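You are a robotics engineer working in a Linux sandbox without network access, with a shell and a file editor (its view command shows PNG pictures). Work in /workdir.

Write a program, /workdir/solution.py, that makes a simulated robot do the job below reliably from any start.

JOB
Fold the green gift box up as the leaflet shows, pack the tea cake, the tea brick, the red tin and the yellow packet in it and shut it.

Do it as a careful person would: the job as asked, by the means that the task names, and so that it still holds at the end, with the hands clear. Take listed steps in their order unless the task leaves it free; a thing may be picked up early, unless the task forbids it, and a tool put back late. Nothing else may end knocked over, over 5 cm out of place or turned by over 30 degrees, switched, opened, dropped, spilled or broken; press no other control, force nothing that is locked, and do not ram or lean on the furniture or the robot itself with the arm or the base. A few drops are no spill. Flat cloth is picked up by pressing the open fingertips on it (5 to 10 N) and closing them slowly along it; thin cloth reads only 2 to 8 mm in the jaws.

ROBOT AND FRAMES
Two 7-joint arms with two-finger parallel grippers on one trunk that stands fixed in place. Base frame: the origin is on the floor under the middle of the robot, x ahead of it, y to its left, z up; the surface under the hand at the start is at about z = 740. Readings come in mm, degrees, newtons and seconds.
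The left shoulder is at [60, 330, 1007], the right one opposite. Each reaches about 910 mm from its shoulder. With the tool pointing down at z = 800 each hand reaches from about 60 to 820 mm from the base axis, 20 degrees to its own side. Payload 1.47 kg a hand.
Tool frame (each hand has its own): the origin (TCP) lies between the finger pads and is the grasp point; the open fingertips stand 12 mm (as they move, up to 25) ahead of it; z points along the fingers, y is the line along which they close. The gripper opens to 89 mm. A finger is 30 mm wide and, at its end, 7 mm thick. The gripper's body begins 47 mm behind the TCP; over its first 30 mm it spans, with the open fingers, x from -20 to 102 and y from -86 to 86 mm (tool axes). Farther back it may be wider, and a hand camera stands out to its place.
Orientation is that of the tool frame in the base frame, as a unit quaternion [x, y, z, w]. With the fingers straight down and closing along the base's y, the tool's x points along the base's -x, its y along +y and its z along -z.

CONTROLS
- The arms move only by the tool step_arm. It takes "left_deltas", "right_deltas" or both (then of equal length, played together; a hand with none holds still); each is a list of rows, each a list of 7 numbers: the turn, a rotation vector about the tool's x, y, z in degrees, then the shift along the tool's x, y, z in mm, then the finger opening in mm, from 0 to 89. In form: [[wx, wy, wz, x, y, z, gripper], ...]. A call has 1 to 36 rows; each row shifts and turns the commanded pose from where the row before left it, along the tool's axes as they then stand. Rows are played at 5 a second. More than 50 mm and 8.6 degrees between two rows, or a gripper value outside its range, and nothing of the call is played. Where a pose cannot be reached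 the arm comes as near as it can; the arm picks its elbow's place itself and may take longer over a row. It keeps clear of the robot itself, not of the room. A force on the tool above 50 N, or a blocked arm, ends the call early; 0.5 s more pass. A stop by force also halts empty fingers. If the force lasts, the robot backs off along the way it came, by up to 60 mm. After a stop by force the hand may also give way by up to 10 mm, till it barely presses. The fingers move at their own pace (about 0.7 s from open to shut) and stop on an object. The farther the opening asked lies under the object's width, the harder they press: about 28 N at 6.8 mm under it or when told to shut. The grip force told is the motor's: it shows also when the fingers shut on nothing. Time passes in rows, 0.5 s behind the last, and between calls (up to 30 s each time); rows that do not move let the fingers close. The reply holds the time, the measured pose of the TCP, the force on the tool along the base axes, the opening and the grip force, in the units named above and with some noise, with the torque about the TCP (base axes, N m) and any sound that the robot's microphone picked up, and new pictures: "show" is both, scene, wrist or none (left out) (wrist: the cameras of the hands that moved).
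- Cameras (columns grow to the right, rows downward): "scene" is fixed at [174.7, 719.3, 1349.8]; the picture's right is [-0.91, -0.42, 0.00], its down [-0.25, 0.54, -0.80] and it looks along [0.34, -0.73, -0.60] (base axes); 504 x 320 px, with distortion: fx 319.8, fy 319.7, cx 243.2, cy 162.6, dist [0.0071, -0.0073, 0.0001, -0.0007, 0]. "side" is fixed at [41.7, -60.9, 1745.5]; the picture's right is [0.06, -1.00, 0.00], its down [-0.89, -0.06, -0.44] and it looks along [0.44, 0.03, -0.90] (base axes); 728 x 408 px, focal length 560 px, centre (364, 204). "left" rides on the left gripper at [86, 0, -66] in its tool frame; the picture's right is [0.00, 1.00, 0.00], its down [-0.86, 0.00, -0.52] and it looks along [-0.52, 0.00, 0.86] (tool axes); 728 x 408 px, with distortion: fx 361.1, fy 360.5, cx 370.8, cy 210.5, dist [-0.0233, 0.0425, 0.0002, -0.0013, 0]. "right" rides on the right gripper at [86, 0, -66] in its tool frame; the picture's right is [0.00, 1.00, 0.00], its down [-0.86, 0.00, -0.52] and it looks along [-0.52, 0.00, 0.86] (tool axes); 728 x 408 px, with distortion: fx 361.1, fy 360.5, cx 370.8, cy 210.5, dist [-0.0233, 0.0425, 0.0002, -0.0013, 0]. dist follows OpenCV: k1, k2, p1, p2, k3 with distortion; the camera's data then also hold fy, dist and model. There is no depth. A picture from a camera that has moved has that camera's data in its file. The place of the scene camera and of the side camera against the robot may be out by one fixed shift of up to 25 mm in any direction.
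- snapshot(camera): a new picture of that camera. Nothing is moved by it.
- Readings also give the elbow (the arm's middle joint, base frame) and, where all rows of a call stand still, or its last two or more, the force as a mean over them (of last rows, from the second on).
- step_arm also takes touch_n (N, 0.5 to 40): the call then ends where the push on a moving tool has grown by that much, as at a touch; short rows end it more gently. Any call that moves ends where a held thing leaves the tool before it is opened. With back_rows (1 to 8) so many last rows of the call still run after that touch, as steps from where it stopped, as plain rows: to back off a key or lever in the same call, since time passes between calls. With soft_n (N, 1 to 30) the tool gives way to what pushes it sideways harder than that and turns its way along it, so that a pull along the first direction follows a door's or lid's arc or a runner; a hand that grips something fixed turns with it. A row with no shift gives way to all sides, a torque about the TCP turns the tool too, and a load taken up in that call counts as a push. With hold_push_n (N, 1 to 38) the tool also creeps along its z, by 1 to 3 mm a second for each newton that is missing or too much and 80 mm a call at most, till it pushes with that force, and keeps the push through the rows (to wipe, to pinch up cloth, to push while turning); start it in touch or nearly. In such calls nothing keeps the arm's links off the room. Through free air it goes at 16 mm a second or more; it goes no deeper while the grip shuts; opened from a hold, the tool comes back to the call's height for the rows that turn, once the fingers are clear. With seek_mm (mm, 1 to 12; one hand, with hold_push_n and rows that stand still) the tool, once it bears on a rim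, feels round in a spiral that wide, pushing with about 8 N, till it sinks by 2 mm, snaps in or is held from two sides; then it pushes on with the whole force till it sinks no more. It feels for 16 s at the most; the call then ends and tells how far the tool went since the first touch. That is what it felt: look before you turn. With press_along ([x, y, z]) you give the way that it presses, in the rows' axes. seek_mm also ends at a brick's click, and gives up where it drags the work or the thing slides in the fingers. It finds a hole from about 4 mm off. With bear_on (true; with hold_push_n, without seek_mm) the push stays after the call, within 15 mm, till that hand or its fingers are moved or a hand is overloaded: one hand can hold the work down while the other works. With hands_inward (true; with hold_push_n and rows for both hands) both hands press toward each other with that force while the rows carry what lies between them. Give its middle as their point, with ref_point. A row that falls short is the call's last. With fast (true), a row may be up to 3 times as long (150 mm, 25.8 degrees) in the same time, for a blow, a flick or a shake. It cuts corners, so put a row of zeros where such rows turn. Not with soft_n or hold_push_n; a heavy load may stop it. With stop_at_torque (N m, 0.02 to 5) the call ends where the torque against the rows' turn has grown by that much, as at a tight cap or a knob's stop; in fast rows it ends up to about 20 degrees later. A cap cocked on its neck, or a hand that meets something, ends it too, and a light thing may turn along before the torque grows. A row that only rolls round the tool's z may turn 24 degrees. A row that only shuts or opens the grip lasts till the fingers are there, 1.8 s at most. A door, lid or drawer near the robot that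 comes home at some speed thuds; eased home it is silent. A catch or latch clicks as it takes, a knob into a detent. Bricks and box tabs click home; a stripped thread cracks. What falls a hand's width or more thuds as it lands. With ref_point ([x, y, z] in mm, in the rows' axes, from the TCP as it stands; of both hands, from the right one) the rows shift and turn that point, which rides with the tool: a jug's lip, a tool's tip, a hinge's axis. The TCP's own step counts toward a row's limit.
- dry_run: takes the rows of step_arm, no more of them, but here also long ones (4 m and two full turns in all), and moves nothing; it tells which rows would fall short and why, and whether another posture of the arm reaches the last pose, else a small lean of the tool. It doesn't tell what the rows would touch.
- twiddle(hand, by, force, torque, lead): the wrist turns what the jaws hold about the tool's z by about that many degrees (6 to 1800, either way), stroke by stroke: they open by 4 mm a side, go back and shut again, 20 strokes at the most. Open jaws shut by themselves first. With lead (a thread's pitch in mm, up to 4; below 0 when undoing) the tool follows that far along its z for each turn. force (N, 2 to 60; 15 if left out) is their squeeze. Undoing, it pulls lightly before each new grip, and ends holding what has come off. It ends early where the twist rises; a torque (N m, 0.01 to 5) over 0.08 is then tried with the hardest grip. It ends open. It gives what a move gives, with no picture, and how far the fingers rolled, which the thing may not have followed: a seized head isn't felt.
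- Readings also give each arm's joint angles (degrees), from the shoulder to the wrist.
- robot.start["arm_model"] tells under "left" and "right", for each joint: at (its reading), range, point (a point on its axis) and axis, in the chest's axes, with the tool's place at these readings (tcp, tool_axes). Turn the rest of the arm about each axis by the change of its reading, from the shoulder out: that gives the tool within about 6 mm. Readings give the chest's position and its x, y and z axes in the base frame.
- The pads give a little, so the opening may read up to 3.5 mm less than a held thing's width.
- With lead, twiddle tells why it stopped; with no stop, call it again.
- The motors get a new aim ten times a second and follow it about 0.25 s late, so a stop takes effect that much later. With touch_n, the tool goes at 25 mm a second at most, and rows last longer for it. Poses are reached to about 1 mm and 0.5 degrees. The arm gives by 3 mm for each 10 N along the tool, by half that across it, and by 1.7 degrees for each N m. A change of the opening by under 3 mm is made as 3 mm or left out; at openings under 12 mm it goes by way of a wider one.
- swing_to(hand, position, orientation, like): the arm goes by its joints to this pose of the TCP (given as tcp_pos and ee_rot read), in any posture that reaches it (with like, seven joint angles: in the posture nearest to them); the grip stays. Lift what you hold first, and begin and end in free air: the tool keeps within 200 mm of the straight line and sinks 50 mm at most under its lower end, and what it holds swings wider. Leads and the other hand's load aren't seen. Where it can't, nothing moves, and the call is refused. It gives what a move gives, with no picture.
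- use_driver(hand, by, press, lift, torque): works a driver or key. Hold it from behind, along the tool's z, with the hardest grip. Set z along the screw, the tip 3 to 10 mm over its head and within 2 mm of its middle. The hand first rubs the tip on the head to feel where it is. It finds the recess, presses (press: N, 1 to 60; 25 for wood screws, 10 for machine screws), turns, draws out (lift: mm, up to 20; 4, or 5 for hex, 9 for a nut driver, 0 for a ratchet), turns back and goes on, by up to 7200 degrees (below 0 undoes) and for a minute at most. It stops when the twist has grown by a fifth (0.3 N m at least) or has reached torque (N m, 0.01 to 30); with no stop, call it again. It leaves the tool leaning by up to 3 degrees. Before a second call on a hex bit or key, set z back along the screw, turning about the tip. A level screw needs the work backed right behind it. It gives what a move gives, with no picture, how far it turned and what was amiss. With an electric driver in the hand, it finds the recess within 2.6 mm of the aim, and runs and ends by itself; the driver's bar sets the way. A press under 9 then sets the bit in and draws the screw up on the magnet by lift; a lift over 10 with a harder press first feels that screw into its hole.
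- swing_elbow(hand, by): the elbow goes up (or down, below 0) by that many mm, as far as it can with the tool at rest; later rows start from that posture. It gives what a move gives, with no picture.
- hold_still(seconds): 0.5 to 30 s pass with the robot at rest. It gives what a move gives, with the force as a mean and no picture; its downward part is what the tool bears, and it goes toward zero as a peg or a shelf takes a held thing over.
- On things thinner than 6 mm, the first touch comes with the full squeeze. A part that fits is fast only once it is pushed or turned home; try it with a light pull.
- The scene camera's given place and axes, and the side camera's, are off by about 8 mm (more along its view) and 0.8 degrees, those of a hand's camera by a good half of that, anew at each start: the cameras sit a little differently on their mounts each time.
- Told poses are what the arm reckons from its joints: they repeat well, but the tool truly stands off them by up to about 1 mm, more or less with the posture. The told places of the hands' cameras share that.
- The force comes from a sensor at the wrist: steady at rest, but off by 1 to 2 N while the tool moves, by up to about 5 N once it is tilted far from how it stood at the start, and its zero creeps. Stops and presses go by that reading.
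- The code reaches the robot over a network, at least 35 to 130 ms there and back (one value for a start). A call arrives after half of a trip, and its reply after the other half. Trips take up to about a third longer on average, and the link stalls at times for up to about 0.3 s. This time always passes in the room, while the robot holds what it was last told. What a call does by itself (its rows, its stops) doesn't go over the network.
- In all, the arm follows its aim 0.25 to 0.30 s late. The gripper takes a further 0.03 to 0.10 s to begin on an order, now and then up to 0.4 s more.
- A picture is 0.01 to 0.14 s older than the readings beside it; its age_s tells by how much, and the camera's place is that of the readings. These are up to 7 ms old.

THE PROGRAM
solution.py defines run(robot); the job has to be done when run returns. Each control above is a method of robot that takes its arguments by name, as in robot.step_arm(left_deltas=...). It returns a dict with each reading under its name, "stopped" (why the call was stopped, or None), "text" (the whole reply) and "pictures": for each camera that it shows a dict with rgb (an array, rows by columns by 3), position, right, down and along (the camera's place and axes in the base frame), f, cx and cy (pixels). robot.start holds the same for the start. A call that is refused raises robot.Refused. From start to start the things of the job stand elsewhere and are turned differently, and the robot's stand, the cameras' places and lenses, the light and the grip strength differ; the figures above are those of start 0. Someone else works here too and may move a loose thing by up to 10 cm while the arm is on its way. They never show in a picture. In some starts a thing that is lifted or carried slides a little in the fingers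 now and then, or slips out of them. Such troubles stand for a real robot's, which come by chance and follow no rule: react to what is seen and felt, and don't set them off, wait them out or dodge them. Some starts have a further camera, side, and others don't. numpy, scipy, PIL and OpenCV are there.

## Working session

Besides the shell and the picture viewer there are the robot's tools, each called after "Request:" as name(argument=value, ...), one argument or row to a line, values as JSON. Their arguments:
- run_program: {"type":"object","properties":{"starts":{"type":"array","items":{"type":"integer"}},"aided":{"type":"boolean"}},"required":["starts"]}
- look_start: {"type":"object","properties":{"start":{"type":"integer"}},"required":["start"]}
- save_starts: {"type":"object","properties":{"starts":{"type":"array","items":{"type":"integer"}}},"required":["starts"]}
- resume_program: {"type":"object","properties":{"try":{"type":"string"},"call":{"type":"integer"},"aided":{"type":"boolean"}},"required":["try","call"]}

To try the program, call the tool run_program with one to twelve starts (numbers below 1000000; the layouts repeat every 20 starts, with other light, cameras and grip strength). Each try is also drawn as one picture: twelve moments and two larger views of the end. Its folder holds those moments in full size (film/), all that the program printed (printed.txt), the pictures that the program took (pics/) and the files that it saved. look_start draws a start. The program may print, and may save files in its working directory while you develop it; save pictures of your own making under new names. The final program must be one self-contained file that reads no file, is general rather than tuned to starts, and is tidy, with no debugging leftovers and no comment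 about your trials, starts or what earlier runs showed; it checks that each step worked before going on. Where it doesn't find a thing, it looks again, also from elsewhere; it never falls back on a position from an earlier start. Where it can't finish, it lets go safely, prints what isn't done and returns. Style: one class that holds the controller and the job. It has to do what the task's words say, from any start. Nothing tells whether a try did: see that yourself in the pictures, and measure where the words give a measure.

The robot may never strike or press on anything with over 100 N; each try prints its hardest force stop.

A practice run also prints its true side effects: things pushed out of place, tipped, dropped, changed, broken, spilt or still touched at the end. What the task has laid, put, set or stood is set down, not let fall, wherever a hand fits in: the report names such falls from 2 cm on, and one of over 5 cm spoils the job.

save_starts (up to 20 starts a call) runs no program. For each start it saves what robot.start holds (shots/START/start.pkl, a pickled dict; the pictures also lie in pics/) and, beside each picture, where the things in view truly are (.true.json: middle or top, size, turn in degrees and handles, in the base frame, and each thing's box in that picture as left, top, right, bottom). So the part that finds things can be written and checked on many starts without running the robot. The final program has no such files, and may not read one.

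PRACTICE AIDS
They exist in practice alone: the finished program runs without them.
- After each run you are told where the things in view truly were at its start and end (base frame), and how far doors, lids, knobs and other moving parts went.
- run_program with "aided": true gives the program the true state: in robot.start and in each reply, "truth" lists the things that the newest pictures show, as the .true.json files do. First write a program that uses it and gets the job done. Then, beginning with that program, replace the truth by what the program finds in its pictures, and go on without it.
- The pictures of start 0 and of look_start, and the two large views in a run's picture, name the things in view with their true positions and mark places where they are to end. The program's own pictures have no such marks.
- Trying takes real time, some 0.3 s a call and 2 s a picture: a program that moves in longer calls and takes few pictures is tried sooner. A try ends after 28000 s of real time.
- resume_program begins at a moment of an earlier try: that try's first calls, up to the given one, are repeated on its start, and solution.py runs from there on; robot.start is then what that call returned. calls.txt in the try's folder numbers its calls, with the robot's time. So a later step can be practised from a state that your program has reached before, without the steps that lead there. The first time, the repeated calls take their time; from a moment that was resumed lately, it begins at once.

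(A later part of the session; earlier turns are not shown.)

```bash
cd /workdir; cat src/24_vision.py src/25_see.py
```

```text
    # ---- pictures

    def sight(self, hand):
        """Takes a picture with a hand's camera."""
        picture = self.robot.snapshot(camera=hand)["pictures"][hand]
        lens = np.array([[picture["f"], 0, picture["cx"]], [0, picture.get("fy", picture["f"]), picture["cy"]], [0, 0, 1]])
        rgb = cv2.undistort(np.ascontiguousarray(picture["rgb"]), lens, np.array(picture.get("dist", [0] * 5), float)).astype(np.float32)
        if hand not in self.tints:
            lit = rgb[rgb.sum(axis=2) > 120]
            by_warmth = lit[np.argsort(lit[:, 0] / (lit[:, 1] + 1))]
            self.tints[hand] = (WOOD / np.median(by_warmth[len(lit) * 5 // 10:len(lit) * 9 // 10], axis=0)).astype(np.float32)
        rgb *= self.tints[hand]
        sight = Sight(hand, rgb, None, lens, np.array(picture["position"], float),
                      np.column_stack([picture["right"], picture["down"], picture["along"]]))
        hidden = (rgb.max(axis=2) < np.where(self.covered(sight, hand), 45, 4)) | self.covered(sight, OTHER[hand])
        return sight._replace(clear=cv2.erode(np.float32(~hidden), np.ones((7, 7)), borderValue=0))

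    def covered(self, sight, hand):
        """The part of a picture that an arm may cover."""
        mask = np.zeros(sight.rgb.shape[:2], np.uint8)
        middles, radii = self.spheres(hand, self.joints(hand)[None], self.gap[hand])
        for point, radius in zip(self.in_camera(sight, middles[0]), radii):
            if point[2] > radius:
                cv2.circle(mask, np.round(self.pixels(sight, point)).astype(int).tolist(), int(1.3 * radius * sight.lens[0, 0] / point[2]), 1, -1)
        return mask > 0

    def in_camera(self, sight, points, mount=None):
        """Points of the base frame in a camera's frame; a mount is the camera's shift and turn from its told place."""
        mount = self.mounts[sight.hand] if mount is None else mount
        return ((points - sight.place) @ sight.axes - mount[:3]) @ Rotation.from_rotvec(mount[3:], degrees=True).as_matrix()

    @staticmethod
    def pixels(sight, points):
        return points[..., :2] / np.maximum(points[..., 2:], 1) * np.diag(sight.lens)[:2] + sight.lens[:2, 2]

    def coloured(self, sights, colour, points):
        """How much of a colour the pictures show at a grid of points; nearer cameras count more."""
        amount, weight = 0, 1e-3
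        for sight in sights:
            seen = self.in_camera(sight, points)
            where = self.pixels(sight, seen).astype(np.float32)
            worth = cv2.remap(sight.clear, where, None, cv2.INTER_LINEAR) * (400 / np.maximum(seen[..., 2], 100)) ** 4
            amount, weight = amount + worth * colour(cv2.remap(sight.rgb, where, None, cv2.INTER_LINEAR)), weight + worth
        return (amount / weight).astype(np.float32)

    def search(self, sights, colour, pattern, size, heights, headings, middle=(600, 0), extent=(450, 700), grain=2.0):
        """Looks within so far of a spot for a pattern of a size, whose colour shows at all these heights over the table."""
        xs, ys = (np.arange(at - far, at + far, grain) for at, far in zip(middle, extent))
        amount = np.min([self.coloured(sights, colour, np.stack(np.broadcast_arrays(xs[:, None], ys, self.table + height), axis=-1))
                         for height in heights], axis=0)
        best = Match(-1, None, 0)
        across = grain * np.arange(-int(size / grain), int(size / grain) + 1)
        for heading in headings:
            patches = pattern(across[:, None] * cosd(heading) + across * sind(heading), across * cosd(heading) - across[:, None] * sind(heading))
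            count = len(patches) // 2
            kernels = [np.float32(count * inside / inside.sum() - outside / outside.sum()) for inside, outside in zip(patches[::2], patches[1::2])]
            scores = np.prod([cv2.filter2D(amount, -1, kernel, delta=1 - count, borderType=cv2.BORDER_CONSTANT).clip(0) for kernel in kernels], axis=0) ** (1 / count)
            i, j = np.unravel_index(scores.argmax(), scores.shape)
            if scores[i, j] > best.score:
                best = Match(float(scores[i, j]), np.array([xs[i], ys[j]]), float(heading))
        return best

    @staticmethod
    def faces(folds):
        """Each panel's corners on its inner and its outer face (box frame) with the creases at these angles, the lowest first."""
        frames, faces = {"floor": (np.eye(3), np.zeros(3))}, {}
        for name, (parent, outline) in PANELS.items():
            corners = np.c_[outline, np.full(len(outline), CARD / 2)]
            if parent:
                (axes, shift), bent = frames[parent], turn(corners[0] - corners[-1], folds[name])
                frames[name] = axes @ bent, shift + axes @ (corners[0] - bent @ corners[0])
            axes, shift = frames[name]
            faces[name] = corners @ axes.T + shift + np.array([1, -1])[:, None, None] * CARD / 2 * axes[:, 2]
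        return dict(sorted(faces.items(), key=lambda item: item[1][..., 2].mean()))

    def placed(self, points, values):
        """Points of the box in the base frame, with the box where the values have it."""
        return points @ turn(Z, values["yaw"]).T + [values["x"], values["y"], self.table]

    def drawn(self, sight, shrink, values):
        """How green each pixel of a shrunk picture would be; the card's cut edges are not green."""
        faces = self.faces(values)
        mount = np.array([values.get(i, known) for i, known in enumerate(self.mounts[sight.hand])])
        points = self.in_camera(sight, self.placed(np.vstack([pair.reshape(-1, 3) for pair in faces.values()]), values), mount)
        pixels = np.round(16 * np.clip((self.pixels(sight, points) + 0.5) * 3 / shrink - 0.5, -1e5, 1e5)).astype(np.int32)
        size = np.array(sight.clear.shape) // shrink
        image, first = np.zeros(3 * size, np.uint8), 0
        for name, pair in faces.items():
            inner, outer = slice(first, first + len(pair[0])), slice(first + len(pair[0]), first + 2 * len(pair[0]))
            first = outer.stop
            near, far = (inner, outer) if (points[outer][0] - points[inner][0]) @ points[inner][0] > 0 else (outer, inner)
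            if pair[..., 2].max() > 2 * CARD:
                cv2.fillPoly(image, [pixels[far]], 255 * (name in ("front", "top", "inner", "back", "lid")), shift=4)
            cv2.fillPoly(image, [pixels[near]], 255, shift=4)
        return cv2.resize(image, size[::-1].tolist(), interpolation=cv2.INTER_AREA).astype(np.float32) / 255

    def without_teas(self, sight, values):
        """Where a picture is clear and shows neither a tea nor, once packing has begun, the inside of the box."""
        clear, cube = sight.clear.copy(), np.array(list(product((-1, 1), (-1, 1), (0, 1))))
        blocks = [cube * [30, 30, 24] + [*seen.spot, self.table] for seen in self.teas.values()]
        if self.set_down:
            blocks.append(self.placed(cube * [72, 68, 24], values))
        for points in (self.in_camera(sight, block) for block in blocks):
            if points[:, 2].min() > 30:
                cv2.fillConvexPoly(clear, cv2.convexHull(np.round(self.pixels(sight, points)).astype(np.int32)), 0)
        return clear

    @staticmethod
    def shrunk(image, shrink):
        rows, columns = np.array(image.shape) // shrink
        return cv2.resize(image[:rows * shrink, :columns * shrink], (int(columns), int(rows)), interpolation=cv2.INTER_AREA)

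    def comparer(self, sights, shrink, about):
        """A function that tells, pixel by pixel, how the box as some values describe it differs from the shrunk pictures."""
        seen = [(self.shrunk(greenness(sight.rgb) * clear, shrink), self.shrunk(clear, shrink))
                for sight in sights for clear in [self.without_teas(sight, about)]]
        return lambda values: np.concatenate([cv2.GaussianBlur(self.drawn(sight, shrink, values) * clear - green, (0, 0), 1).ravel()
                                              for sight, (green, clear) in zip(sights, seen)])

    def belief(self):
        return {"x": self.origin[0], "y": self.origin[1], "yaw": self.yaw, **self.folds}

    def believe(self, values):
        self.origin, self.yaw = np.array([values["x"], values["y"]]), values["yaw"]
        self.folds = {name: values[name] for name in self.folds}
        self.corners = np.vstack([np.linspace(inner, np.roll(inner, 1, axis=0), 6, endpoint=False).reshape(-1, 3)
                                  for inner, _ in self.faces(self.folds).values()])

    def expect(self, folds):
        self.believe({**self.belief(), **folds})

    def fitted(self, sights, values, doubts, shrinks):
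        """Adjusts the values that are in doubt (by so much each) till the box looks as in the pictures."""
        names, doubt = list(doubts), np.array(list(doubts.values()), float)
        nudge = np.array([{"x": 0.6, "y": 0.6, "yaw": 0.2, 0: 0.6, 1: 0.6, 2: 1, 3: 0.1, 4: 0.1, 5: 0.15}.get(name, 1.2) for name in names])
        first = numbers = np.array([values[name] for name in names], float)
        for shrink in shrinks:
            compare = self.comparer(sights, shrink, {**values, **dict(zip(names, numbers))})

            def misses(numbers):
                return compare({**values, **dict(zip(names, numbers))})

            for _ in range(3 if shrink < 8 else 8):
                slopes = np.array([(misses(numbers + step) - misses(numbers - step)) / (2 * step.sum()) for step in np.diag(nudge * shrink)])
                change = np.linalg.solve(slopes @ slopes.T * shrink + np.diag(doubt ** -2),
                                         slopes @ misses(numbers) * shrink + (numbers - first) / doubt ** 2)
                numbers = numbers - change
                if np.abs(change / nudge).max() < 0.4 * shrink:
                    break
        return {**values, **dict(zip(names, numbers))}

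    def likeliest(self, sights, values, grid, shrink):
        """Tries every combination of some values on a grid, and keeps the one that looks most as in the pictures."""
        compare = self.comparer(sights, shrink, values)
        return min(({**values, **dict(zip(grid, numbers))} for numbers in product(*grid.values())), key=lambda tried:
                   shrink * (compare(tried) ** 2).sum() + sum(abs(tried[name] - values[name]) for name in grid) / 20)

    def misfit(self, sights, values):
        """The share of the box's picture, with the green that adjoins it and a margin, that is not as the values have it."""
        near = []
        for sight in sights:
            drawn = self.drawn(sight, 2, values) > 0.5
            _, patches = cv2.connectedComponents((drawn | (self.shrunk(greenness(sight.rgb) * sight.clear, 2) > 0.8)).astype(np.uint8))
            near.append(cv2.dilate(np.isin(patches, patches[drawn]).astype(np.float32), np.ones((9, 9))).ravel())
        return (self.comparer(sights, 2, values)(values) ** 2 * np.concatenate(near)).sum() / (np.sum(near) + 1)

    # ---- looking

    def view(self, hand, target, roll=0.0, sideways=25.0, distance=350.0, alone=True):
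        """Brings a hand's camera over a spot on the table (base frame); the hand is rolled and leans to its own side."""
        side, ways = 1 if hand == "left" else -1, []
        for handicap, forward in zip(range(0, 10, 2), (-8, 0, 10, 20, 30)):
            axes = turn(Z, -self.yaw) @ turn(X, -side * sideways) @ turn(Y, -forward) @ aim(-Z, turn(Z, side * roll) @ -X)
            ways.append((handicap, [Pose(self.to_box([*target, self.table]) + axes @ [0.23 * distance, 0, -distance], axes, 89)]))
        self.travel(self.best_plan(ways, [hand], [False])[0], alone)

    def overview(self, x, y):
        """Pictures from high over the table, so far ahead and so far to either side."""
        for hand, side in zip(HANDS, (1, -1)):
            self.view(hand, (x, side * y), 0, 0, 400, hand == HANDS[0])
        return [self.sight(hand) for hand in HANDS]

    def box_middle(self):
        return self.to_base((self.corners.min(axis=0) + self.corners.max(axis=0)) / 2)[:2]

    def box_sights(self, roll=0.0):
        for hand in HANDS:
            self.view(hand, self.box_middle(), roll, alone=hand == HANDS[0])
        return [self.sight(hand) for hand in HANDS]

    def note_leaflet(self, sights):
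        seen = self.search(sights, whiteness, leaflet_pattern, 290, [CARD], range(-40, 41, 2), (750, 0), (400, 600), 4)
        if seen.score > (0.7 if self.leaflet else 0.4):
            self.leaflet = seen

    def note_teas(self, sights):
        """Follows the teas outside the box that someone has moved."""
        for tea in TEAS:
            if tea.name in self.teas and not self.set_down.get(tea.name):
                seen = self.spotted(tea, sights, self.teas[tea.name].spot, (140, 140))
                if seen and np.linalg.norm(seen.spot - self.teas[tea.name].spot) > 25:
                    self.teas[tea.name] = seen

    def survey(self):
        """Finds the blank, the leaflet, the table's edge and height and the teas, and learns how the cameras sit."""
        for x, y in OVERVIEWS:
            sights = self.overview(x, y)
            blank = self.search(sights, greenness, blank_pattern, 380, [CARD], range(0, 360, 5), grain=5)
            if blank.score < 0.5:
                continue
            self.expect({"x": blank.spot[0], "y": blank.spot[1], "yaw": blank.heading})
            for hand, roll in product(HANDS, (-70, 70)):
                self.view(hand, self.box_middle(), roll, 10)
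                sights.append(self.sight(hand))
            self.note_leaflet(sights)
            self.feel_table()
            if self.calibrate(sights):
                self.note_leaflet(sights)
                self.table_edge = self.search(sights, woodness, edge_pattern, 510, [0], [0], (300, 0), (250, 500), 4).spot[0]
                self.teas = {tea.name: seen for tea in TEAS for seen in [self.spotted(tea, sights)] if seen}
                log("survey", self.table, self.table_edge, self.leaflet, self.mounts) #D
                return self.look()
        raise Failure("the flat gift box was not found")

    def feel_table(self):
        """Learns the table's height from a touch on the box's floor."""
        plan, (over, down) = self.best_plan([(lean / 3, [self.pressing(CARD * Z, turn(Z, -self.yaw) @ -X, lean, lift) for lift in (30, 0)])
                                             for lean in (0, 12, 24)])
        hand = self.travel(plan)
        if self.move(hand, [down._replace(tip=down.tip - 25 * Z)], step=3, touch_n=4):
            raise Failure("the table was not felt")
        self.table += self.pose(hand, aimed=False).tip[2] - down.tip[2]
        self.let_go(hand)

    def calibrate(self, sights):
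        """Learns each camera's mount from its pictures of the flat blank; tells whether they all agree."""
        turned = self.to_base([0, 136, 0])
        for start in (self.belief(), {**self.belief(), "x": turned[0], "y": turned[1], "yaw": self.yaw + 180}):
            misfits = []
            for hand in HANDS:
                own = [sight for sight in sights if sight.hand == hand]
                start = self.fitted(own, {**start, **dict.fromkeys(MOUNT_DOUBT, 0)}, {**PLACE_DOUBT, **MOUNT_DOUBT}, (8, 4, 2, 1))
                self.mounts[hand] = np.array([start[i] for i in MOUNT_DOUBT])
                misfits.append(self.misfit(own, start))
            log("calibrate %.4f %.4f" % tuple(misfits)) #D
            if max(misfits) < 0.01:
                self.believe(start)
                return True
        return False

    def any_angles(self, creases):
        """The angles that creases may have; an ear that wasn't turned in is flat or bent a little the other way."""
        if creases[0].endswith("ear"):
            return {creases[0]: np.r_[-45:1:5, 40:121:5] if creases[0] in self.turned else range(-45, 1, 5)}
        return dict.fromkeys(creases, range(0, 121, 5 * len(creases)))

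    def measure(self, sights, values, doubtful):
        """Fits the box to the pictures; each group of doubtful creases may be bent by any amount."""
        values = self.fitted(sights, values, PLACE_DOUBT, (8, 4))
        for _ in range(2):
            for group in doubtful:
                values = self.likeliest(sights, values, self.any_angles(group), 2 if len(group) == 1 else 4)
            values = self.fitted(sights, values, {**PLACE_DOUBT, **{name: 10 for group in doubtful for name in group}}, (4, 2))
        return self.fitted(sights, values, {**PLACE_DOUBT, **{name: 3 for name in self.folds if values[name] and name not in self.locked}}, (1,))

    def recognised(self, sights, doubtful):
        """The values that fit the pictures best; the search widens till the box looks as in them."""
        before, found = self.belief(), []
        shapes = [self.any_angles(group) for group in doubtful]
        around = {name: before[name] + np.arange(-3, 4) * step for name, step in (("x", 35), ("y", 35), ("yaw", 12))}
        for grids, unsure in (([], []), (shapes, []), ([around], []), ([*shapes, around], [[name] for name in self.folds])):
            values = before
            for grid in grids:
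                values = self.likeliest(sights, values, grid, 8)
            found.append(self.measure(sights, values, doubtful + unsure))
            if self.misfit(sights, found[-1]) < 0.015:
                break
        log("searches", len(found)) if len(found) > 1 else 0 #D
        return min(found, key=lambda values: self.misfit(sights, values))

    def look(self, *doubtful):
        """Measures where the box stands, how far its creases are bent and where the teas in sight are."""
        for roll in (0, 50, -40):
            with suppress(Failure):
                sights = self.box_sights(roll)
                values = self.recognised(sights, [group for group in doubtful if group[0] not in self.locked])
                self.compare_truth("look", sights, values) #D
                if self.misfit(sights, values) < 0.05:
                    self.believe(values)
                    self.note_leaflet(sights)
                    self.note_teas(sights)
                    self.sights = sights
                    self.dump() #D
                    return
        raise Failure("the box can't be made out")

    def confirm(self, hand):
        """Makes sure, from where a hand hovers, that the box still stands about where it was seen.

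        One close picture can mislead, so each alarm, which leads to a proper look, widens what passes for the same step.
        """
        sights = [self.sight(hand)]
        values = self.fitted(sights, self.belief(), {"x": 3, "y": 3, "yaw": 1}, (8, 4, 2))
        self.compare_truth("hover", sights, values) #D
        near = np.array([*self.pose(hand).tip[:2], 0])
        shift, misfit = np.linalg.norm(self.placed(near, values) - self.to_base(near)), self.misfit(sights, values)
        log('  shift %.1f' % shift) if shift > 4 else 0 #D
        if max(shift / 9, misfit / 0.08) > 1 + self.alarms:
            self.alarms += 1
            raise Failure("the box seems to have moved")

    def on_card(self, spot):
        x, y, _ = self.to_box([*spot, 0])
        return abs(x) < 80 and -80 < y < 280

    def spotted(self, tea, sights, middle=(540, 0), extent=(360, 700), grain=2.0):
        """Where the pictures show a tea, on the table or on the card; None if they don't."""
        near = max(middle[0] - extent[0], self.table_edge - 10)
        middle, extent = ((near + middle[0] + extent[0]) / 2, middle[1]), ((middle[0] + extent[0] - near) / 2, extent[1])
        for colour, pattern, heights, period, least, needs_card in tea.signs:
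            seen = self.search(sights, colour, pattern, 48, heights, np.arange(0, period, 4 * grain), middle, extent, grain)
            if seen.score > least and seen.spot[0] > self.table_edge + 12 and (not needs_card or self.on_card(seen.spot)):
                self.compare_tea(tea, seen, least) #D
                return seen
        return None

    def find_tea(self, tea):
        """Looks all over the table for a tea."""
        for overview in (None, *OVERVIEWS):
            seen = self.spotted(tea, self.overview(*overview) if overview else self.box_sights())
            if seen:
                return seen
        raise Failure(f"the {tea.name} was not found")
```

```bash
cd /workdir; cat src/50_shut.py src/60_job.py src/10_const.py src/90_dev.py src/05_dev.py; cut -c1-220 runs/074_start83/printed.txt | head -120
```

```text
    # ---- shutting

    @staticmethod
    def on_lid(back, lid, along, off=0.0):
        """A point so far along the lid and so far off its inner side, with the back wall and the lid at these angles from the table."""
        return (np.array([0, 81.6, 1.5]) + 47 * np.array([0, cosd(back), sind(back)])
                + along * np.array([0, cosd(lid), sind(lid)]) + off * np.array([0, -sind(lid), cosd(lid)]))

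    @staticmethod
    def shoehorn(lean, offset=0.0):
        """Fingertips on the front wall's top, leaning outward, with their narrow sides just inside the wall."""
        axes = aim(sind(lean) * Y - cosd(lean) * Z, -Y)
        return Pose(np.array([0, -83, WALL]) + offset, axes, 36)

    def behind_lid(self, back, lid, radius, lean=30, clear=0.0):
        """Fingers, leaning back, whose narrow sides or tips touch the lid's outer face so far from its hinge."""
        axes, outward = aim(-sind(lean) * Y - cosd(lean) * Z, Y), sind(lid) * Y - cosd(lid) * Z
        if lid + lean < 90:
            return Pose(self.on_lid(back, lid, LID + 1.5, -1.5) + (LID - radius) * axes[:, 2] + (15 + clear) * axes[:, 0], axes, 36)
        return Pose(self.on_lid(back, lid, radius, -1.5) + (15 * abs(outward @ axes[:, 0]) + clear) * outward, axes, 36)

    def wing_way(self, side):
        """Way points to take a wing by its faces and raise the lid and the back wall by it."""
        def pinch(angle, gap=0, out=0):
            along = sind(angle - 32) * Y - cosd(angle - 32) * Z
            return Pose(self.on_lid(angle, angle, 85, 18) + side * 83 * X - out * along, aim(along, -Y), gap)

        return [pinch(0, 30, 55), pinch(0, 30), *(pinch(angle) for angle in (0, 12, 24, 36, 48, 60, 45, 30)), pinch(30, 30), pinch(30, 30, 55)]

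    def hold_front(self, ways):
        """One hand presses on the front wall's top while the other goes to one of some ways; gives that hand and its way."""
        (holder, worker), (_, way) = self.best_pair([([(None, [self.shoehorn(22, 70 * Z), self.shoehorn(22)])], [(way, way) for way in ways])])
        return self.take_places(holder, worker, self.shoehorn(22), 4 * Y - 20 * Z), way

    def lid_slope(self):
        return self.folds["back"] + self.folds["lid"]

    def lift_lid(self):
        """Bends the back wall up so far that the lid stays off the table."""
        names = ['back', 'lid', 'tuck'] #D
        hand, way = self.hold_front([self.wing_way(side) for side in (1, -1)])
        self.move(hand, [way[1]] * 2 + [way[2]] * 4, step=25)
        self.rep('pinch', [hand, OTHER[hand]], names) #D
        self.move(hand, way[3:8], step=20, carrying=True)
        self.rep('lift', [hand, OTHER[hand]], names) #D
        self.state = self.robot.hold_still(seconds=4)
        self.move(hand, way[8:], step=25)
        self.let_go(OTHER[hand])
        self.expect({"back": 20})

    def spread_sides(self):
        """Pushes both sides out as far as they go, so that the lid's wings will pass between them."""
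        hand, way = self.hold_front([[Pose(np.array([side * x, y, z]), aim(-Z, -X), 0) for side in (1, -1)
                                      for x, z in ((58, 95), (58, 36), (68, 36), (74, 36), (74, 36), (74, 36), (58, 36))] for y in (35, 15, 55)])
        self.move(hand, way[:7] + way[8:], step=12)
        self.rep('spread', [hand], ['right side', 'left side']) #D
        self.let_go(hand)
        self.let_go(OTHER[hand])

    def swinging_way(self):
        """Way points to get behind the lid and to swing it over till the tuck flap is near the front wall.

        The back wall has to stand before the wings come down. A lid that was bent before is therefore pushed next to its hinge.
        """
        back, slope = self.folds["back"], self.lid_slope()
        if slope < 85:
            radius = np.interp(slope, [25, 59, 100], [125, 130, 105])
            steps = [(38, 42, 130), (50, 59, 130), (65, 80, 120), (80, 100, 108), (90, 115, 100), (90, 130, 100), (90, 143, 101)]
            steps = [step for step in steps if step[1] > slope + 5]
        else:
            radius, bend = 15, min(self.folds["lid"], 55)
            steps = [(max(back, 75), max(back, 75) + bend, 15), (92, 92 + bend, 15), (91, 151, 30)]
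        outside = self.behind_lid(back, slope, radius, clear=24)
        return [outside._replace(tip=outside.tip + 70 * Z + 30 * Y), outside,
                *(self.behind_lid(*step) for step in [(back, slope, radius), *steps, (90, 155, 102)])]

    def shut(self):
        """Swings the lid over; the other hand holds the box by its front wall and guides the tuck flap in behind it."""
        names = ['back', 'lid', 'tuck'] #D
        if self.lid_slope() < 75:
            self.spread_sides()
            self.look(["back", "lid"])
        hand, way = self.hold_front([self.swinging_way()])
        other, press = OTHER[hand], self.pose(OTHER[hand]).tip - self.shoehorn(22).tip
        self.move(hand, way[1:2], step=30)
        self.move(hand, way[2:-3], step=15)
        if not self.move(hand, way[-3:], step=5, touch_n=12):
            self.rep('caught', [hand], names + ['right wing', 'left wing', 'right side', 'left side']) #D
            raise Failure("the lid's wings catch on the sides")
        self.rep('push', [hand], names) #D
        tucking = ((157, 12), (160, 4), (164, 0), (168, 0), (172, 6))
        self.move_both({hand: [self.behind_lid(90, lid, 103) for lid, _ in tucking],
                        other: [self.shoehorn(lean, press) for _, lean in tucking]}, step=2, swing=2)
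        self.rep('tuck', [hand, other], names) #D
        if self.force(hand)[2] > 10:
            raise Failure("the tuck flap catches on the front wall")
        self.move(other, [self.shoehorn(14, press), self.shoehorn(17, 3 * Z), self.shoehorn(22, 20 * Z - 20 * Y)._replace(gap=40)], step=10)
        self.move(hand, [self.behind_lid(90, lid, 103) for lid in (176, 180, 185)], step=3)
        self.rep('press', [hand], names) #D
        self.state = self.robot.hold_still(seconds=10)
        self.shift(hand, 40 * Z, step=5)
        self.rep('free', [hand], names + ['right wing', 'left wing', 'right side', 'left side']) #D
        self.expect({"back": 90, "lid": 90, "tuck": 88, "right wing": 88, "left wing": 88})

    # ---- the job

    def folded(self, *creases):
        return all(self.folds[name] >= LEAST_FOLD[name] for name in creases)

    def steps(self):
        """The steps of the job, in the leaflet's order."""
        def fold(goal, action, done, doubtful):
            def with_room():
                self.insist(Step("make room", self.make_room, self.has_room, []))
                action()

            return Step(goal, with_room, done, doubtful)

        def flap(flap):
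            return fold(f"raise the {flap.name}", partial(self.raise_flap, flap), partial(self.folded, flap.name),
                        [[name] for name, (parent, _) in PANELS.items() if flap.name in (name, parent)])

        def ears(end, where):
            names = [f"{side} {where} ear" for side in ("right", "left")]
            return fold(f"turn the {where} ears in", partial(self.fold_ears, end), partial(self.folded, *names),
                        [[name] for name in ("right side", "left side", *names)])

        front = fold("lock the front wall", self.fold_front, lambda: self.locked and self.folded("front"),
                     [["front", "top", "inner"], ["right side"], ["left side"]])
        packing = [Step(f"pack the {tea.name}", partial(self.pack, tea), partial(self.packed, tea), []) for tea in TEAS]
        # What later work may have disturbed comes up once more before the lid hides it.
        return [*map(flap, SIDES), ears(1, "back"), ears(-1, "front"), front, *map(flap, (*WINGS, TUCK)), ears(1, "back"), *packing, *packing,
                Step("lift the lid", self.lift_lid, lambda: self.lid_slope() > 11, [["back", "lid"]]),
                Step("shut the lid", self.shut, lambda: self.lid_slope() > 177.5 and self.folded("back"), [["back", "lid"]])]

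    def insist(self, step):
        """Does a step and looks at what came of it, till the pictures show that it is done."""
        failed = []
        for _ in range(6):
            if step.done():
                return
            self.followed, self.failed = [], failed
            log("==", step.goal, "t=%.0f" % self.state["time_s"], "cpu=%.0f" % time.process_time()) #D
            try:
                step.action()
                self.alarms = 0
            except (Failure, self.robot.Refused) as trouble:
                print(f"Trouble while trying to {step.goal}: {trouble}.")
                self.back_off()
            failed, self.failed = failed + self.followed, []
            self.look(*step.doubtful)
        if not step.done():
            raise Failure(f"could not {step.goal}")

    def back_off(self):
        """Takes both hands off the work, the one that holds it down last."""
        for hand in sorted(HANDS, key=lambda hand: hand == self.holder):
            if self.pose(hand, aimed=False).tip[2] < 150:
                with suppress(Failure):
                    self.let_go(hand, 4 if hand == self.holder else 16)

    def work(self, first=0):
        steps = self.steps()[first:]
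        try:
            if not first: #D
                self.survey()
            while steps:
                self.insist(steps[0])
                del steps[0]
            print("The box is folded, packed and shut.")
        except (Failure, self.robot.Refused) as trouble:
            print(f"Giving up: {trouble}. Not done: {'; '.join(dict.fromkeys(step.goal for step in steps))}.")
            self.back_off()
        for hand in HANDS:
            with suppress(Failure):
                self.park(hand)
# Balls that cover a hand, its camera and its wrist: x, y, z in the tool frame and the radius.
HAND_BALLS = [(0, -22, -78, 35), (0, 22, -78, 35), (0, 0, -115, 44), (-40, 0, -105, 27), (95, 0, -82, 26),
              (62, 0, -118, 16), (0, 0, -155, 44), (0, 0, -195, 48), (0, 0, -245, 54)]
TRUNK_RADIUS = 100.0
MOST_GIVE = 35.0  # An arm that stays much farther behind its aim counts as blocked.
LEAFLET_WIDTH, LEAFLET_HEIGHT, LEAFLET_LEAN = 420.0, 265.0, 28.0

CARD, WALL, LID = 3.0, 50.0, 153.0
# A crease springs back to about three fifths of the angle that it was bent to.
# The wings and the tuck stay a little short of square, for their spring is what holds the lid shut.
SIDES = [Flap("right side", np.array([86.5, 0, 1.5]), X, 47.5, 153), Flap("left side", np.array([-86.5, 0, 1.5]), -X, 47.5, 153)]
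WINGS = [Flap("right wing", np.array([82, 219, 1.5]), X, 39, 142), Flap("left wing", np.array([-82, 219, 1.5]), -X, 39, 142)]
TUCK = Flap("tuck", np.array([0, 281.5, 1.5]), Y, 40, 140)
FRONT = Flap("front", np.array([0, -81.6, 1.5]), -Y, 100, 90)
INNER = Flap("inner", np.array([0, -135, 2]), -Y, 46.5, 180)
EAR_OVERFOLD = {1: 152, -1: 145}
# The creases that stay fixed once the front wall's tabs are home.
LOCKED = {"front": 90, "top": 87, "inner": 93, "right side": 90, "left side": 90, "right front ear": 90, "left front ear": 90}
# How far each crease has to stay bent for the next steps to work.
LEAST_FOLD = {"right side": 86, "left side": 86, "right back ear": 85, "left back ear": 85, "right front ear": 78, "left front ear": 78,
              "front": 82, "right wing": 81.5, "left wing": 81.5, "tuck": 73, "back": 82}

    def rep(self, m, hands, names): #D
        snd = [l for l in self.state.get('text', '').split('\n') if 'sound' in l or 'click' in l.lower() or 'heard' in l] #D
        a = truth(self, self.state) #D
        if names and DEEP: a = see(self, quiet=True) #D
        log(' ', m, *[f"{h[0]} {self.pose(h, False).tip} F{self.force(h)} g{self.width(h)}" for h in hands], *[f"{"".join(w[0] for w in n.split()) if " " in n else n}={a[n]:.0f}" for n in names if n in a], *(['box %.0f %.0f %.0f %.0f %.0f' % a['box']] if 'box' in a else []), *snd) #D

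    def compare_truth(self, m, sights, v): #D
        a = self.__dict__.get('ang', {}) #D
        b = a.get('box', (self.origin[0], self.origin[1], 0, self.yaw)) #D
        log(' ', m, 'mis %.3f' % self.misfit(sights, v), 'vs truth %.1f %.1f %.1f' % (v['x'] - b[0], v['y'] - b[1], wrap(v['yaw'] - b[3])), 'vs last %.1f %.1f %.1f' % (v['x'] - self.origin[0], v['y'] - self.origin[1], v['yaw'] - self.yaw), #D
            *[f"{''.join(w[0] for w in n.split()) if ' ' in n else n}={v[n]:.0f}" + (f"/{a[n]:.0f}" if n in a else "") for n in self.folds if m == 'look' and (abs(v[n]) > 1 or abs(a.get(n, 0)) > 2)]) #D

    def compare_tea(self, tea, seen, least): #D
        t = self.__dict__.get('tr', {}).get(tea.name) #D
        if seen.score < least: return #D
        if not t and not TEAS_LOG and tea.name in self.teas and np.linalg.norm(seen.spot - self.teas[tea.name].spot) < 8: return #D
        if t and not TEAS_LOG and np.linalg.norm(seen.spot - t['centre'][:2]) < 6: return #D
        log(' ', tea.name, '%.2f' % seen.score, seen.spot - (t['centre'][:2] if t else 0), round(wrap(seen.heading - (t['yaw'] if t else 0), tea.symmetry)) if tea.symmetry else '') #D

    def dump(self): #D
        d = {k: getattr(self, k) for k in ('table', 'table_edge', 'mounts', 'tints', 'set_down', 'locked', 'turned')} #D
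        d.update(belief=self.belief(), leaflet=tuple(self.leaflet), teas={k: tuple(v) for k, v in self.teas.items()}) #D
        pickle.dump(d, open('state_%06.1f.pkl' % self.state['time_s'], 'wb')) #D
import pickle, time
ARM={'left': {'at': [39.02, -17.59, -15.07, 122.69, -4.7, 74.37, -154.1], 'range': [[-175.0, 175.0], [-116.0, 118.0], [-175.0, 175.0], [-3.0, 181.0], [-175.0, 175.0], [-95.0, 178.0], [-175.0, 175.0]], 'point': [[60.0, 330.0, 0.0], [60.0, 330.0, 0.0], [-8.8, 385.8, 279.3], [37.3, 365.9, 294.6], [355.6, 218.5, 276.8], [355.6, 218.5, 276.8], [424.0, 185.4, 179.8]], 'axis': [[0.0, 0.0, -1.0], [0.6296, 0.7769, 0.0], [0.2348, -0.1903, -0.9532], [0.4154, 0.9062, -0.0786], [-0.8664, 0.4205, 0.2692], [0.4367, 0.8996, 0.0003], [-0.0003, -0.0002, 1.0]], 'slides': [False, False, False, False, False, False, False], 'tcp': [424.0, 185.4, 30.0], 'tool_axes': [[-1.0, -0.0001, -0.0003], [-0.0001, 1.0, 0.0002], [0.0003, 0.0002, -1.0]]}, 'right': {'at': [85.84, -22.77, -51.11, 115.88, -17.88, 79.39, -139.61], 'range': [[-175.0, 175.0], [-116.0, 118.0], [-175.0, 175.0], [-3.0, 181.0], [-175.0, 175.0], [-95.0, 178.0], [-175.0, 175.0]], 'point': [[60.0, -330.0, 0.0], [60.0, -330.0, 0.0], [51.8, -443.1, 270.2], [94.7, -415.8, 282.9], [376.8, -206.9, 292.5], [376.8, -206.9, 292.5], [434.8, -157.6, 195.5]], 'axis': [[0.0, 0.0, 1.0], [-0.9974, 0.0726, 0.0], [-0.0281, -0.3861, 0.922], [-0.5741, 0.7614, 0.3013], [0.7486, 0.6371, -0.1838], [-0.6482, 0.7615, -0.0005], [0.0006, -0.0002, -1.0]], 'slides': [False, False, False, False, False, False, False], 'tcp': [434.8, -157.7, 45.7], 'tool_axes': [[-1.0, -0.0004, -0.0006], [-0.0004, 1.0, -0.0002], [0.0006, -0.0002, -1.0]]}}
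np.set_printoptions(precision=1,suppress=True,linewidth=200)
def log(*a,**k): print(*a,**k)
DEEP=True; TEAS_LOG=False
SH={'front wall':'front','wall top':'top','inner wall':'inner','back wall':'back','lid':'lid','lid flap':'tuck','right lid wing':'right wing','left lid wing':'left wing',**{n:n for n in ('right front ear','left front ear','right back ear','left back ear','right side','left side')}}
def truth(job,o,setbox=False):
    a={}
    for t in o.get('truth',[]):
        n=t['name'].replace('green gift box ','')
        if n in SH: a[SH[n]]=t['now']
        elif n=='green gift box':
            a['box']=(*t['centre'],t['yaw'],t['tilt'])
            if setbox: job.expect({'x':t['centre'][0],'y':t['centre'][1],'yaw':t['yaw']})
        elif 'centre' in t: job.__dict__.setdefault('tr',{})[n]=t
    job.__dict__.setdefault('ang',{}).update(a); return a
def see(job,msg='',cams=('side',),setbox=False,quiet=False):
    a={}
    for c in cams: a.update(truth(job,job.robot.snapshot(camera=c if c in job.robot.start.get('pictures',{}) else 'scene'),setbox))
    if not quiet: print('SEE',msg,' '.join(f'{k}={v}' for k,v in sorted(a.items()) if k=='box' or abs(v)>.9))
    return a

wall 15:03:22
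== shut the lid t=1055 cpu=2
pair 28 ('left', 22, 24, 67, 0, 0, 0)
  hover mis 0.003 vs truth 0.1 -2.0 -0.3 vs last -1.7 -2.4 -0.4
  press l [  2.8 -89.2  44.8] F[ 1.2 -2.3 18.5] g37.2 box 458 25 741 178 0
  hover mis 0.009 vs truth 3.1 1.4 -0.4 vs last 1.3 1.0 -0.5
  spread r [-58.2  34.5  35.2] F[ 0.2 -0.1  0. ] g0.0 rs=89 ls=89 box 460 24 741 178 0
  look mis 0.005 vs truth 1.3 0.5 0.6 vs last 1.4 -0.9 0.5 front=90/89 top=87/86 inner=93/93 back=19/20 tuck=82/84 rs=90/89 ls=90/89 rfe=90/90 lfe=90/90 rbe=91/90 lbe=90/90 rw=85/84 lw=86/84
pair 28 ('left', 22, 22, 72, 0, 0, 0)
  hover mis 0.003 vs truth -1.1 -1.6 0.1 vs last -2.4 -2.1 -0.5
  press l [  2.3 -87.6  45.2] F[-0.2 -1.9 18.1] g37.6 box 460 24 741 178 0
  hover mis 0.030 vs truth -3.9 2.5 1.6 vs last -5.2 2.0 1.0
  push r [ 0.8 -9.4 95.3] F[-0.2  1.2  0.8] g36.1 back=90 lid=64 tuck=84 box 460 24 741 178 0
  tuck r [ -0.3 -17.7  79.5] F[ 4.   7.9 15.4] g38.0 l [  1.8 -87.9  47.7] F[ 2.3 -5.  23.7] g37.6 lid=74 tuck=95 box 460 24 741 178 0
Trouble while trying to shut the lid: the tuck flap catches on the front wall.
searches 4
  look mis 0.016 vs truth 4.4 -7.7 -0.3 vs last 3.2 -8.2 -0.9 front=80/89 top=71/89 inner=100/90 back=67/90 lid=19/39 tuck=104/85 rs=85/89 ls=94/89 rfe=76/90 lfe=75/90 rbe=67/90 lbe=77/90 rw=82/84 lw=100/84
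== shut the lid t=1157 cpu=64
pair 27 ('left', 22, 22, 66, 0, 0, 0)
  hover mis 0.014 vs truth 1.8 -3.8 -0.4 vs last -2.6 3.9 -0.1
  shift 4.6
  press l [  0.1 -81.7  51.3] F[ 1.  -1.5 17.2] g37.2 box 460 24 741 178 0
  hover mis 0.036 vs truth 0.1 -12.0 -0.1 vs last -4.4 -4.3 0.2
  shift 5.6
  push r [-2.1 -7.5 94.5] F[0.2 5.6 3.5] g36.5 back=91 lid=61 tuck=86 box 460 23 741 178 0
  tuck r [ -3.3 -17.4  80.8] F[ 5.3 10.2 20.2] g38.0 l [  0.7 -83.3  49.4] F[ 1.  -3.7 13.6] g36.9 lid=72 tuck=118 box 460 24 741 178 0
Trouble while trying to shut the lid: the tuck flap catches on the front wall.
searches 4
  look mis 0.036 vs truth 4.1 -8.8 -0.1 vs last -0.3 -1.1 0.2 front=78/89 top=99/89 inner=97/90 back=61/47 lid=28/40 tuck=105/85 rs=86/89 ls=94/89 rfe=78/90 lfe=61/90 rbe=105/90 lbe=99/90 rw=80/84 lw=95/84
== shut the lid t=1241 cpu=87
pair 27 ('left', 22, 22, 66, 0, 0, 0)
  hover mis 0.020 vs truth 1.6 -9.0 -0.5 vs last -2.5 -0.2 -0.4
  press l [  0.5 -80.8  52.2] F[ 1.1 -3.  19.5] g37.6 box 460 24 741 178 0
  hover mis 0.034 vs truth 0.8 -10.0 -0.5 vs last -3.3 -1.2 -0.4
  shift 4.7
  caught r [-0.9  8.6 86.7] F[0.5 0.9 2.3] g36.1 back=89 lid=61 tuck=85 rw=87 lw=87 box 460 23 741 178 0
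Trouble while trying to shut the lid: the lid's wings catch on the sides.
searches 4
  look mis 0.038 vs truth 3.8 -8.5 -0.2 vs last -0.4 -0.7 -0.1 front=78/89 top=99/89 inner=97/90 back=62/48 lid=29/41 tuck=105/85 rs=86/89 ls=94/89 rfe=78/90 lfe=61/90 rbe=105/91 lbe=99/90 rw=80/84 lw=96/84
== shut the lid t=1310 cpu=121
pair 23 ('left', 18, 18, 66, 0, 0, 0)
  hover mis 0.019 vs truth 1.7 -8.3 -0.3 vs last -2.1 0.2 -0.1
  press l [ -0.  -81.8  51.6] F[ 1.8 -1.7 20.2] g37.2 box 460 23 741 178 0
  hover mis 0.035 vs truth 2.9 -9.2 -2.2 vs last -0.9 -0.7 -2.0
  shift 6.8
  push r [-1.2 -7.8 94.8] F[-0.2  4.8  2.7] g36.1 back=91 lid=60 tuck=88 box 460 23 741 178 0
  tuck r [ -1.6 -16.5  81.1] F[ 6.3 11.4 21.3] g38.0 l [ -0.2 -83.3  49.4] F[ 0.  -3.  14.6] g36.9 back=91 lid=71 tuck=127 box 461 23 741 178 0
Trouble while trying to shut the lid: the tuck flap catches on the front wall.
searches 4
  look mis 0.038 vs truth 3.5 -8.7 -0.3 vs last 0.7 -0.2 -0.1 front=78/89 top=99/89 inner=97/90 back=62/48 lid=28/40 tuck=105/85 rs=86/89 ls=94/89 rfe=78/90 lfe=61/90 rbe=105/91 lbe=99/90 rw=80/84 lw=96/84
== shut the lid t=1395 cpu=166
pair 23 ('left', 18, 18, 66, 0, 0, 0)
  hover mis 0.020 vs truth 0.9 -8.3 -0.7 vs last -2.6 0.3 -0.4
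  press l [ -0.2 -81.6  51.7] F[ 1.1 -2.7 17.4] g37.2 box 461 23 741 178 0
  hover mis 0.034 vs truth 2.2 -9.8 -2.3 vs last -1.3 -1.1 -2.0
  shift 7.3
  caught r [-1.4  0.5 91. ] F[ 0.1 -0.2  1.4] g35.7 back=89 lid=62 tuck=85 rw=87 lw=87 box 461 23 741 178 0
Trouble while trying to shut the lid: the lid's wings catch on the sides.
searches 4
  look mis 0.037 vs truth 3.1 -9.1 -0.1 vs last -0.4 -0.4 0.2 front=78/89 top=95/89 inner=102/90 back=62/48 lid=29/40 tuck=105/85 rs=86/89 ls=93/89 rfe=75/90 lfe=61/90 rbe=107/91 lbe=100/90 rw=80/84 lw=96/84
== shut the lid t=1474 cpu=188
pair 19 ('left', 14, 14, 66, 0, 0, 0)
  hover mis 0.017 vs truth 0.6 -8.9 -0.4 vs last -2.5 0.1 -0.3
  press l [  1.6 -82.4  50.5] F[ 1.8 -5.5 20.9] g37.6 box 461 23 741 178 0
  hover mis 0.033 vs truth 0.4 -9.5 -0.7 vs last -2.7 -0.4 -0.6
  shift 4.4
  push r [-1.9 -8.7 94.8] F[-0.3  5.4  2.9] g36.5 back=91 lid=61 tuck=87 box 461 22 741 178 0
  tuck r [ -1.5 -17.7  81.2] F[ 4.7 14.1 24. ] g38.0 l [  1.5 -83.2  48.4] F[ 0.2 -6.4 16.6] g37.6 back=91 lid=72 tuck=127 box 461 22 741 178 0
Trouble while trying to shut the lid: the tuck flap catches on the front wall.
searches 4
  look mis 0.038 vs truth 3.9 -7.9 -0.5 vs last 0.8 0.2 -0.4 front=79/89 top=97/89 inner=99/90 back=61/48 lid=29/40 tuck=105/85 rs=87/89 ls=94/89 rfe=78/90 lfe=60/90 rbe=106/92 lbe=100/90 rw=80/84 lw=95/84
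Giving up: could not shut the lid. Not done: shut the lid.
end t=1586 cpu=235 15:17:44
```

```bash
cd /workdir; cat w/ld.py; cat w/pm.py; ls w/*.py | tr '\n' ' '; ls runs/074_start83; python3 w/pm.py 074_start83 1130 1250; cat w/bk*.py | tail -40
```

```text
import sys; sys.path.insert(0,'/workdir')
import solution as S, json, glob, pickle, re, ast, numpy as np, time
from PIL import Image
np.set_printoptions(precision=1,suppress=True,linewidth=220)
class R:
    def __init__(s,st): s.start=pickle.load(open(f'/workdir/shots/{st%20}/start.pkl','rb'))
    def snapshot(s,camera): return {'pictures':{camera:s.p}}
def job(run,mounts=None):
    d=glob.glob(f'/workdir/runs/{run}*')[0]; st=int(d.split('start')[1]); b=S.GiftBoxJob(R(st)); b.dir=d
    def covered(sight,hand):
        m=np.zeros(sight.rgb.shape[:2],np.uint8)
        if hand==sight.hand:
            A=np.array([[0,1,0],[-.86,0,-.52],[-.52,0,.86]]); g=b.offgap
            for s_ in(-1,1):
                for *p,r in((0,s_*(g/2+3),5,17),(0,s_*(g/2+8),-22,18)):
                    q=A@(np.array(p)-[86,0,-66]); S.cv2.circle(m,np.round(b.pixels(sight,q)).astype(int).tolist(),int(1.3*r*sight.lens[0,0]/q[2]),1,-1)
        return m>0
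    b.covered=covered; b.offgap=89
    m=re.search(r'^survey (\S+) (\S+) .*(\{.*\})',open(d+'/printed.txt').read(),re.M)
    if m: b.table=float(m[1]); b.mounts=eval(m[3],{'array':np.array})
    else: b.table,b.mounts=mounts
    fs=[f for f in sorted(glob.glob(d+'/pics/*.png')) if '000_' not in f]
    for h in S.HANDS: load(b,int([f for f in fs if h in f][0].split('/')[-1].split('_')[0]))
    return b
def load(b,n):
    f=[f for f in glob.glob(b.dir+'/pics/%03d_*.png'%n) if 'left' in f or 'right' in f][0]
    p=json.load(open(f[:-4]+'.json')); p['rgb']=np.array(Image.open(f).convert('RGB')); b.robot.p=p
    return b.sight(f.split('_')[-1][:-4])
def short(v): return ' '.join(f"{''.join(w[0] for w in n.split()) if ' ' in n else n}={x:.1f}" for n,x in v.items() if abs(x)>.5)
def things(st):
    T={}
    for f in sorted(glob.glob(f'/workdir/shots/{st%20}/pics/000_*.true.json')):
        for t in json.load(open(f))['things']: T[t['name']]=t
    return T
import sys,glob,os,re
# usage: pm.py run t0 t1 -> lists picture files taken between the times
def pics(run):
    d=glob.glob('/workdir/runs/'+run+'*')[0]
    ts=[float(l.split()[1]) for l in open(d+'/calls.txt') if 'snapshot' in l]
    fs=sorted([f for f in glob.glob(d+'/pics/*.png') if not os.path.basename(f).startswith('000')],key=lambda f:int(os.path.basename(f).split('_')[0]))
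    assert len(ts)==len(fs),(len(ts),len(fs))
    return list(zip(ts,fs))
if __name__=='__main__':
    for t,f in pics(sys.argv[1]):
        if float(sys.argv[2])<=t<=float(sys.argv[3]) and 'side' not in f and 'scene' not in f: print(f) if len(sys.argv)>4 else print(t,os.path.basename(f))
w/bk.py w/bk2.py w/bk3.py w/bk4.py w/bk5.py w/bk6.py w/bk7.py w/data.py w/e1.py w/e10.py w/e11.py w/e12.py w/e13.py w/e14.py w/e15.py w/e16.py w/e17.py w/e18.py w/e19.py w/e2.py w/e20.py w/e21.py w/e22.py w/e3.py w/e4.py w/e5.py w/e6.py w/e7.py w/e8.py w/e9.py w/ed.py w/fake.py w/fitc.py w/full.py w/g1.py w/inj.py w/kin0.py w/ld.py w/lib0.py w/lib1.py w/mont.py w/of.py w/p1.py w/p2.py w/p3.py w/pm.py w/r1.py w/r2.py w/r3.py w/res.py w/resume.py w/t.py w/t1.py w/t2.py w/t3.py w/t4.py w/t5.py w/t6.py w/v1.py w/v2.py w/v3.py w/v4.py w/v5.py w/vis.py w/x1.py w/x2.py calls.txt
film
film.png
pics
printed.txt
solution.py
state_1096.4.pkl
state_1156.7.pkl
state_1240.7.pkl
state_1309.9.pkl
state_1395.4.pkl
state_1474.2.pkl
state_1549.6.pkl
    if pk: continue
    for n,spot in (('b',sp),('y',b.teas['yellow packet'].spot if 'yellow packet' in b.teas else None)):
        if spot is None: continue
        u=np.arange(-30,31,1.5); P=np.stack(np.broadcast_arrays(u[:,None]+spot[0],u+spot[1],b.table+20),-1)
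        for s in ss:
            w=b.pixels(s,b.in_camera(s,P)).astype(np.float32)
            if cv2.remap(s.clear,w,None,1)[10:30,10:30].min()<1: continue
            c=cv2.morphologyEx(cv2.remap(s.rgb,w,None,1),cv2.MORPH_CLOSE,np.ones((13,13)))[20,20]+1
            o[n].append((c[1]/c[0],c[2]/c[1],c[0]))
np.set_printoptions(precision=2)
for n in o: print(n,len(o[n]),'\n',np.percentile(o[n],[0,2,10,50,90,98,100],axis=0).T)
from bk import *
for r in sys.argv[1:]:
    try: b=job(r)
    except Exception as e: print(r,'skip'); continue
    st=int(r.split('start')[1]); T=things(st)
    fs=[f for t,f in pm.pics(r) if 'side' not in f and 'scene' not in f][:6]
    d=pickle.load(open(sorted(glob.glob(b.dir+'/state_*.pkl'))[0],'rb')); b.table_edge=d['table_edge']; b.believe(d['belief'])
    ss=[load(b,int(os.path.basename(f).split('_')[0])) for f in fs]
    t0=time.time(); m=b.search(ss,S.plainness,S.brick_pattern,48,[19],np.arange(0,360,8),(540,0),(340,700),2); dt=time.time()-t0
    sp=np.array(T['tea brick']['centre'][:2]) if 'tea brick' in T else m.spot
    col=b.coloured
    def masked(sights,colour,P):
        a=col(sights,colour,P); a[np.hypot(P[...,0]-sp[0],P[...,1]-sp[1])<25]=1; return a
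    b.coloured=masked
    m2=b.search(ss,S.plainness,S.brick_pattern,48,[19],np.arange(0,360,8),(540,0),(340,700),2)
    print(st,'%.2f'%m.score,m.spot-sp,'false %.2f'%m2.score,m2.spot,end=' | ')
from bk import *
import cv2
ims=[]
for r,sp in (('071_start53',(706,688)),('071_start58',(348,638)),('071_start64',(460,686)),('062_start45',(398,638)),('062_start48',(210,-638)),('067_start49',(676,-546)),('067_start51',(208,-652)),('071_start57',(600,-568))):
    b=job(r); fs=[f for t,f in pm.pics(r) if 'side' not in f and 'scene' not in f][:6]
    ss=[load(b,int(os.path.basename(f).split('_')[0])) for f in fs]; g=2
    xs,ys=np.arange(-70,70,g)+sp[0],np.arange(-70,70,g)+sp[1]
    P=np.stack(np.broadcast_arrays(xs[:,None],ys,b.table+19),-1)
    a=b.coloured(ss,S.plainness,P); rgb=np.stack([b.coloured(ss,lambda c:c[...,i],P) for i in (2,1,0)],-1)
    ims.append(cv2.resize(np.vstack([rgb,255*a[...,None]*[1,1,1]]).clip(0,255).astype('uint8'),(160,320)))
cv2.imwrite('a.png',np.hstack(ims))
print(np.array([things(s)['tea brick']['centre'][:2] for s in range(20) if 'tea brick' in things(s)]).T)
print(np.abs(np.array([things(s)[n]['centre'][1] for s in range(20) for n in ('tea cake','red tin','yellow packet') if n in things(s)])).max())Traceback (most recent call last):
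  File "/workdir/w/pm.py", line 10, in <module>
    for t,f in pics(sys.argv[1]):
               ~~~~^^^^^^^^^^^^^
  File "/workdir/w/pm.py", line 7, in pics
    assert len(ts)==len(fs),(len(ts),len(fs))
           ^^^^^^^^^^^^^^^^
AssertionError: (133, 42)
```

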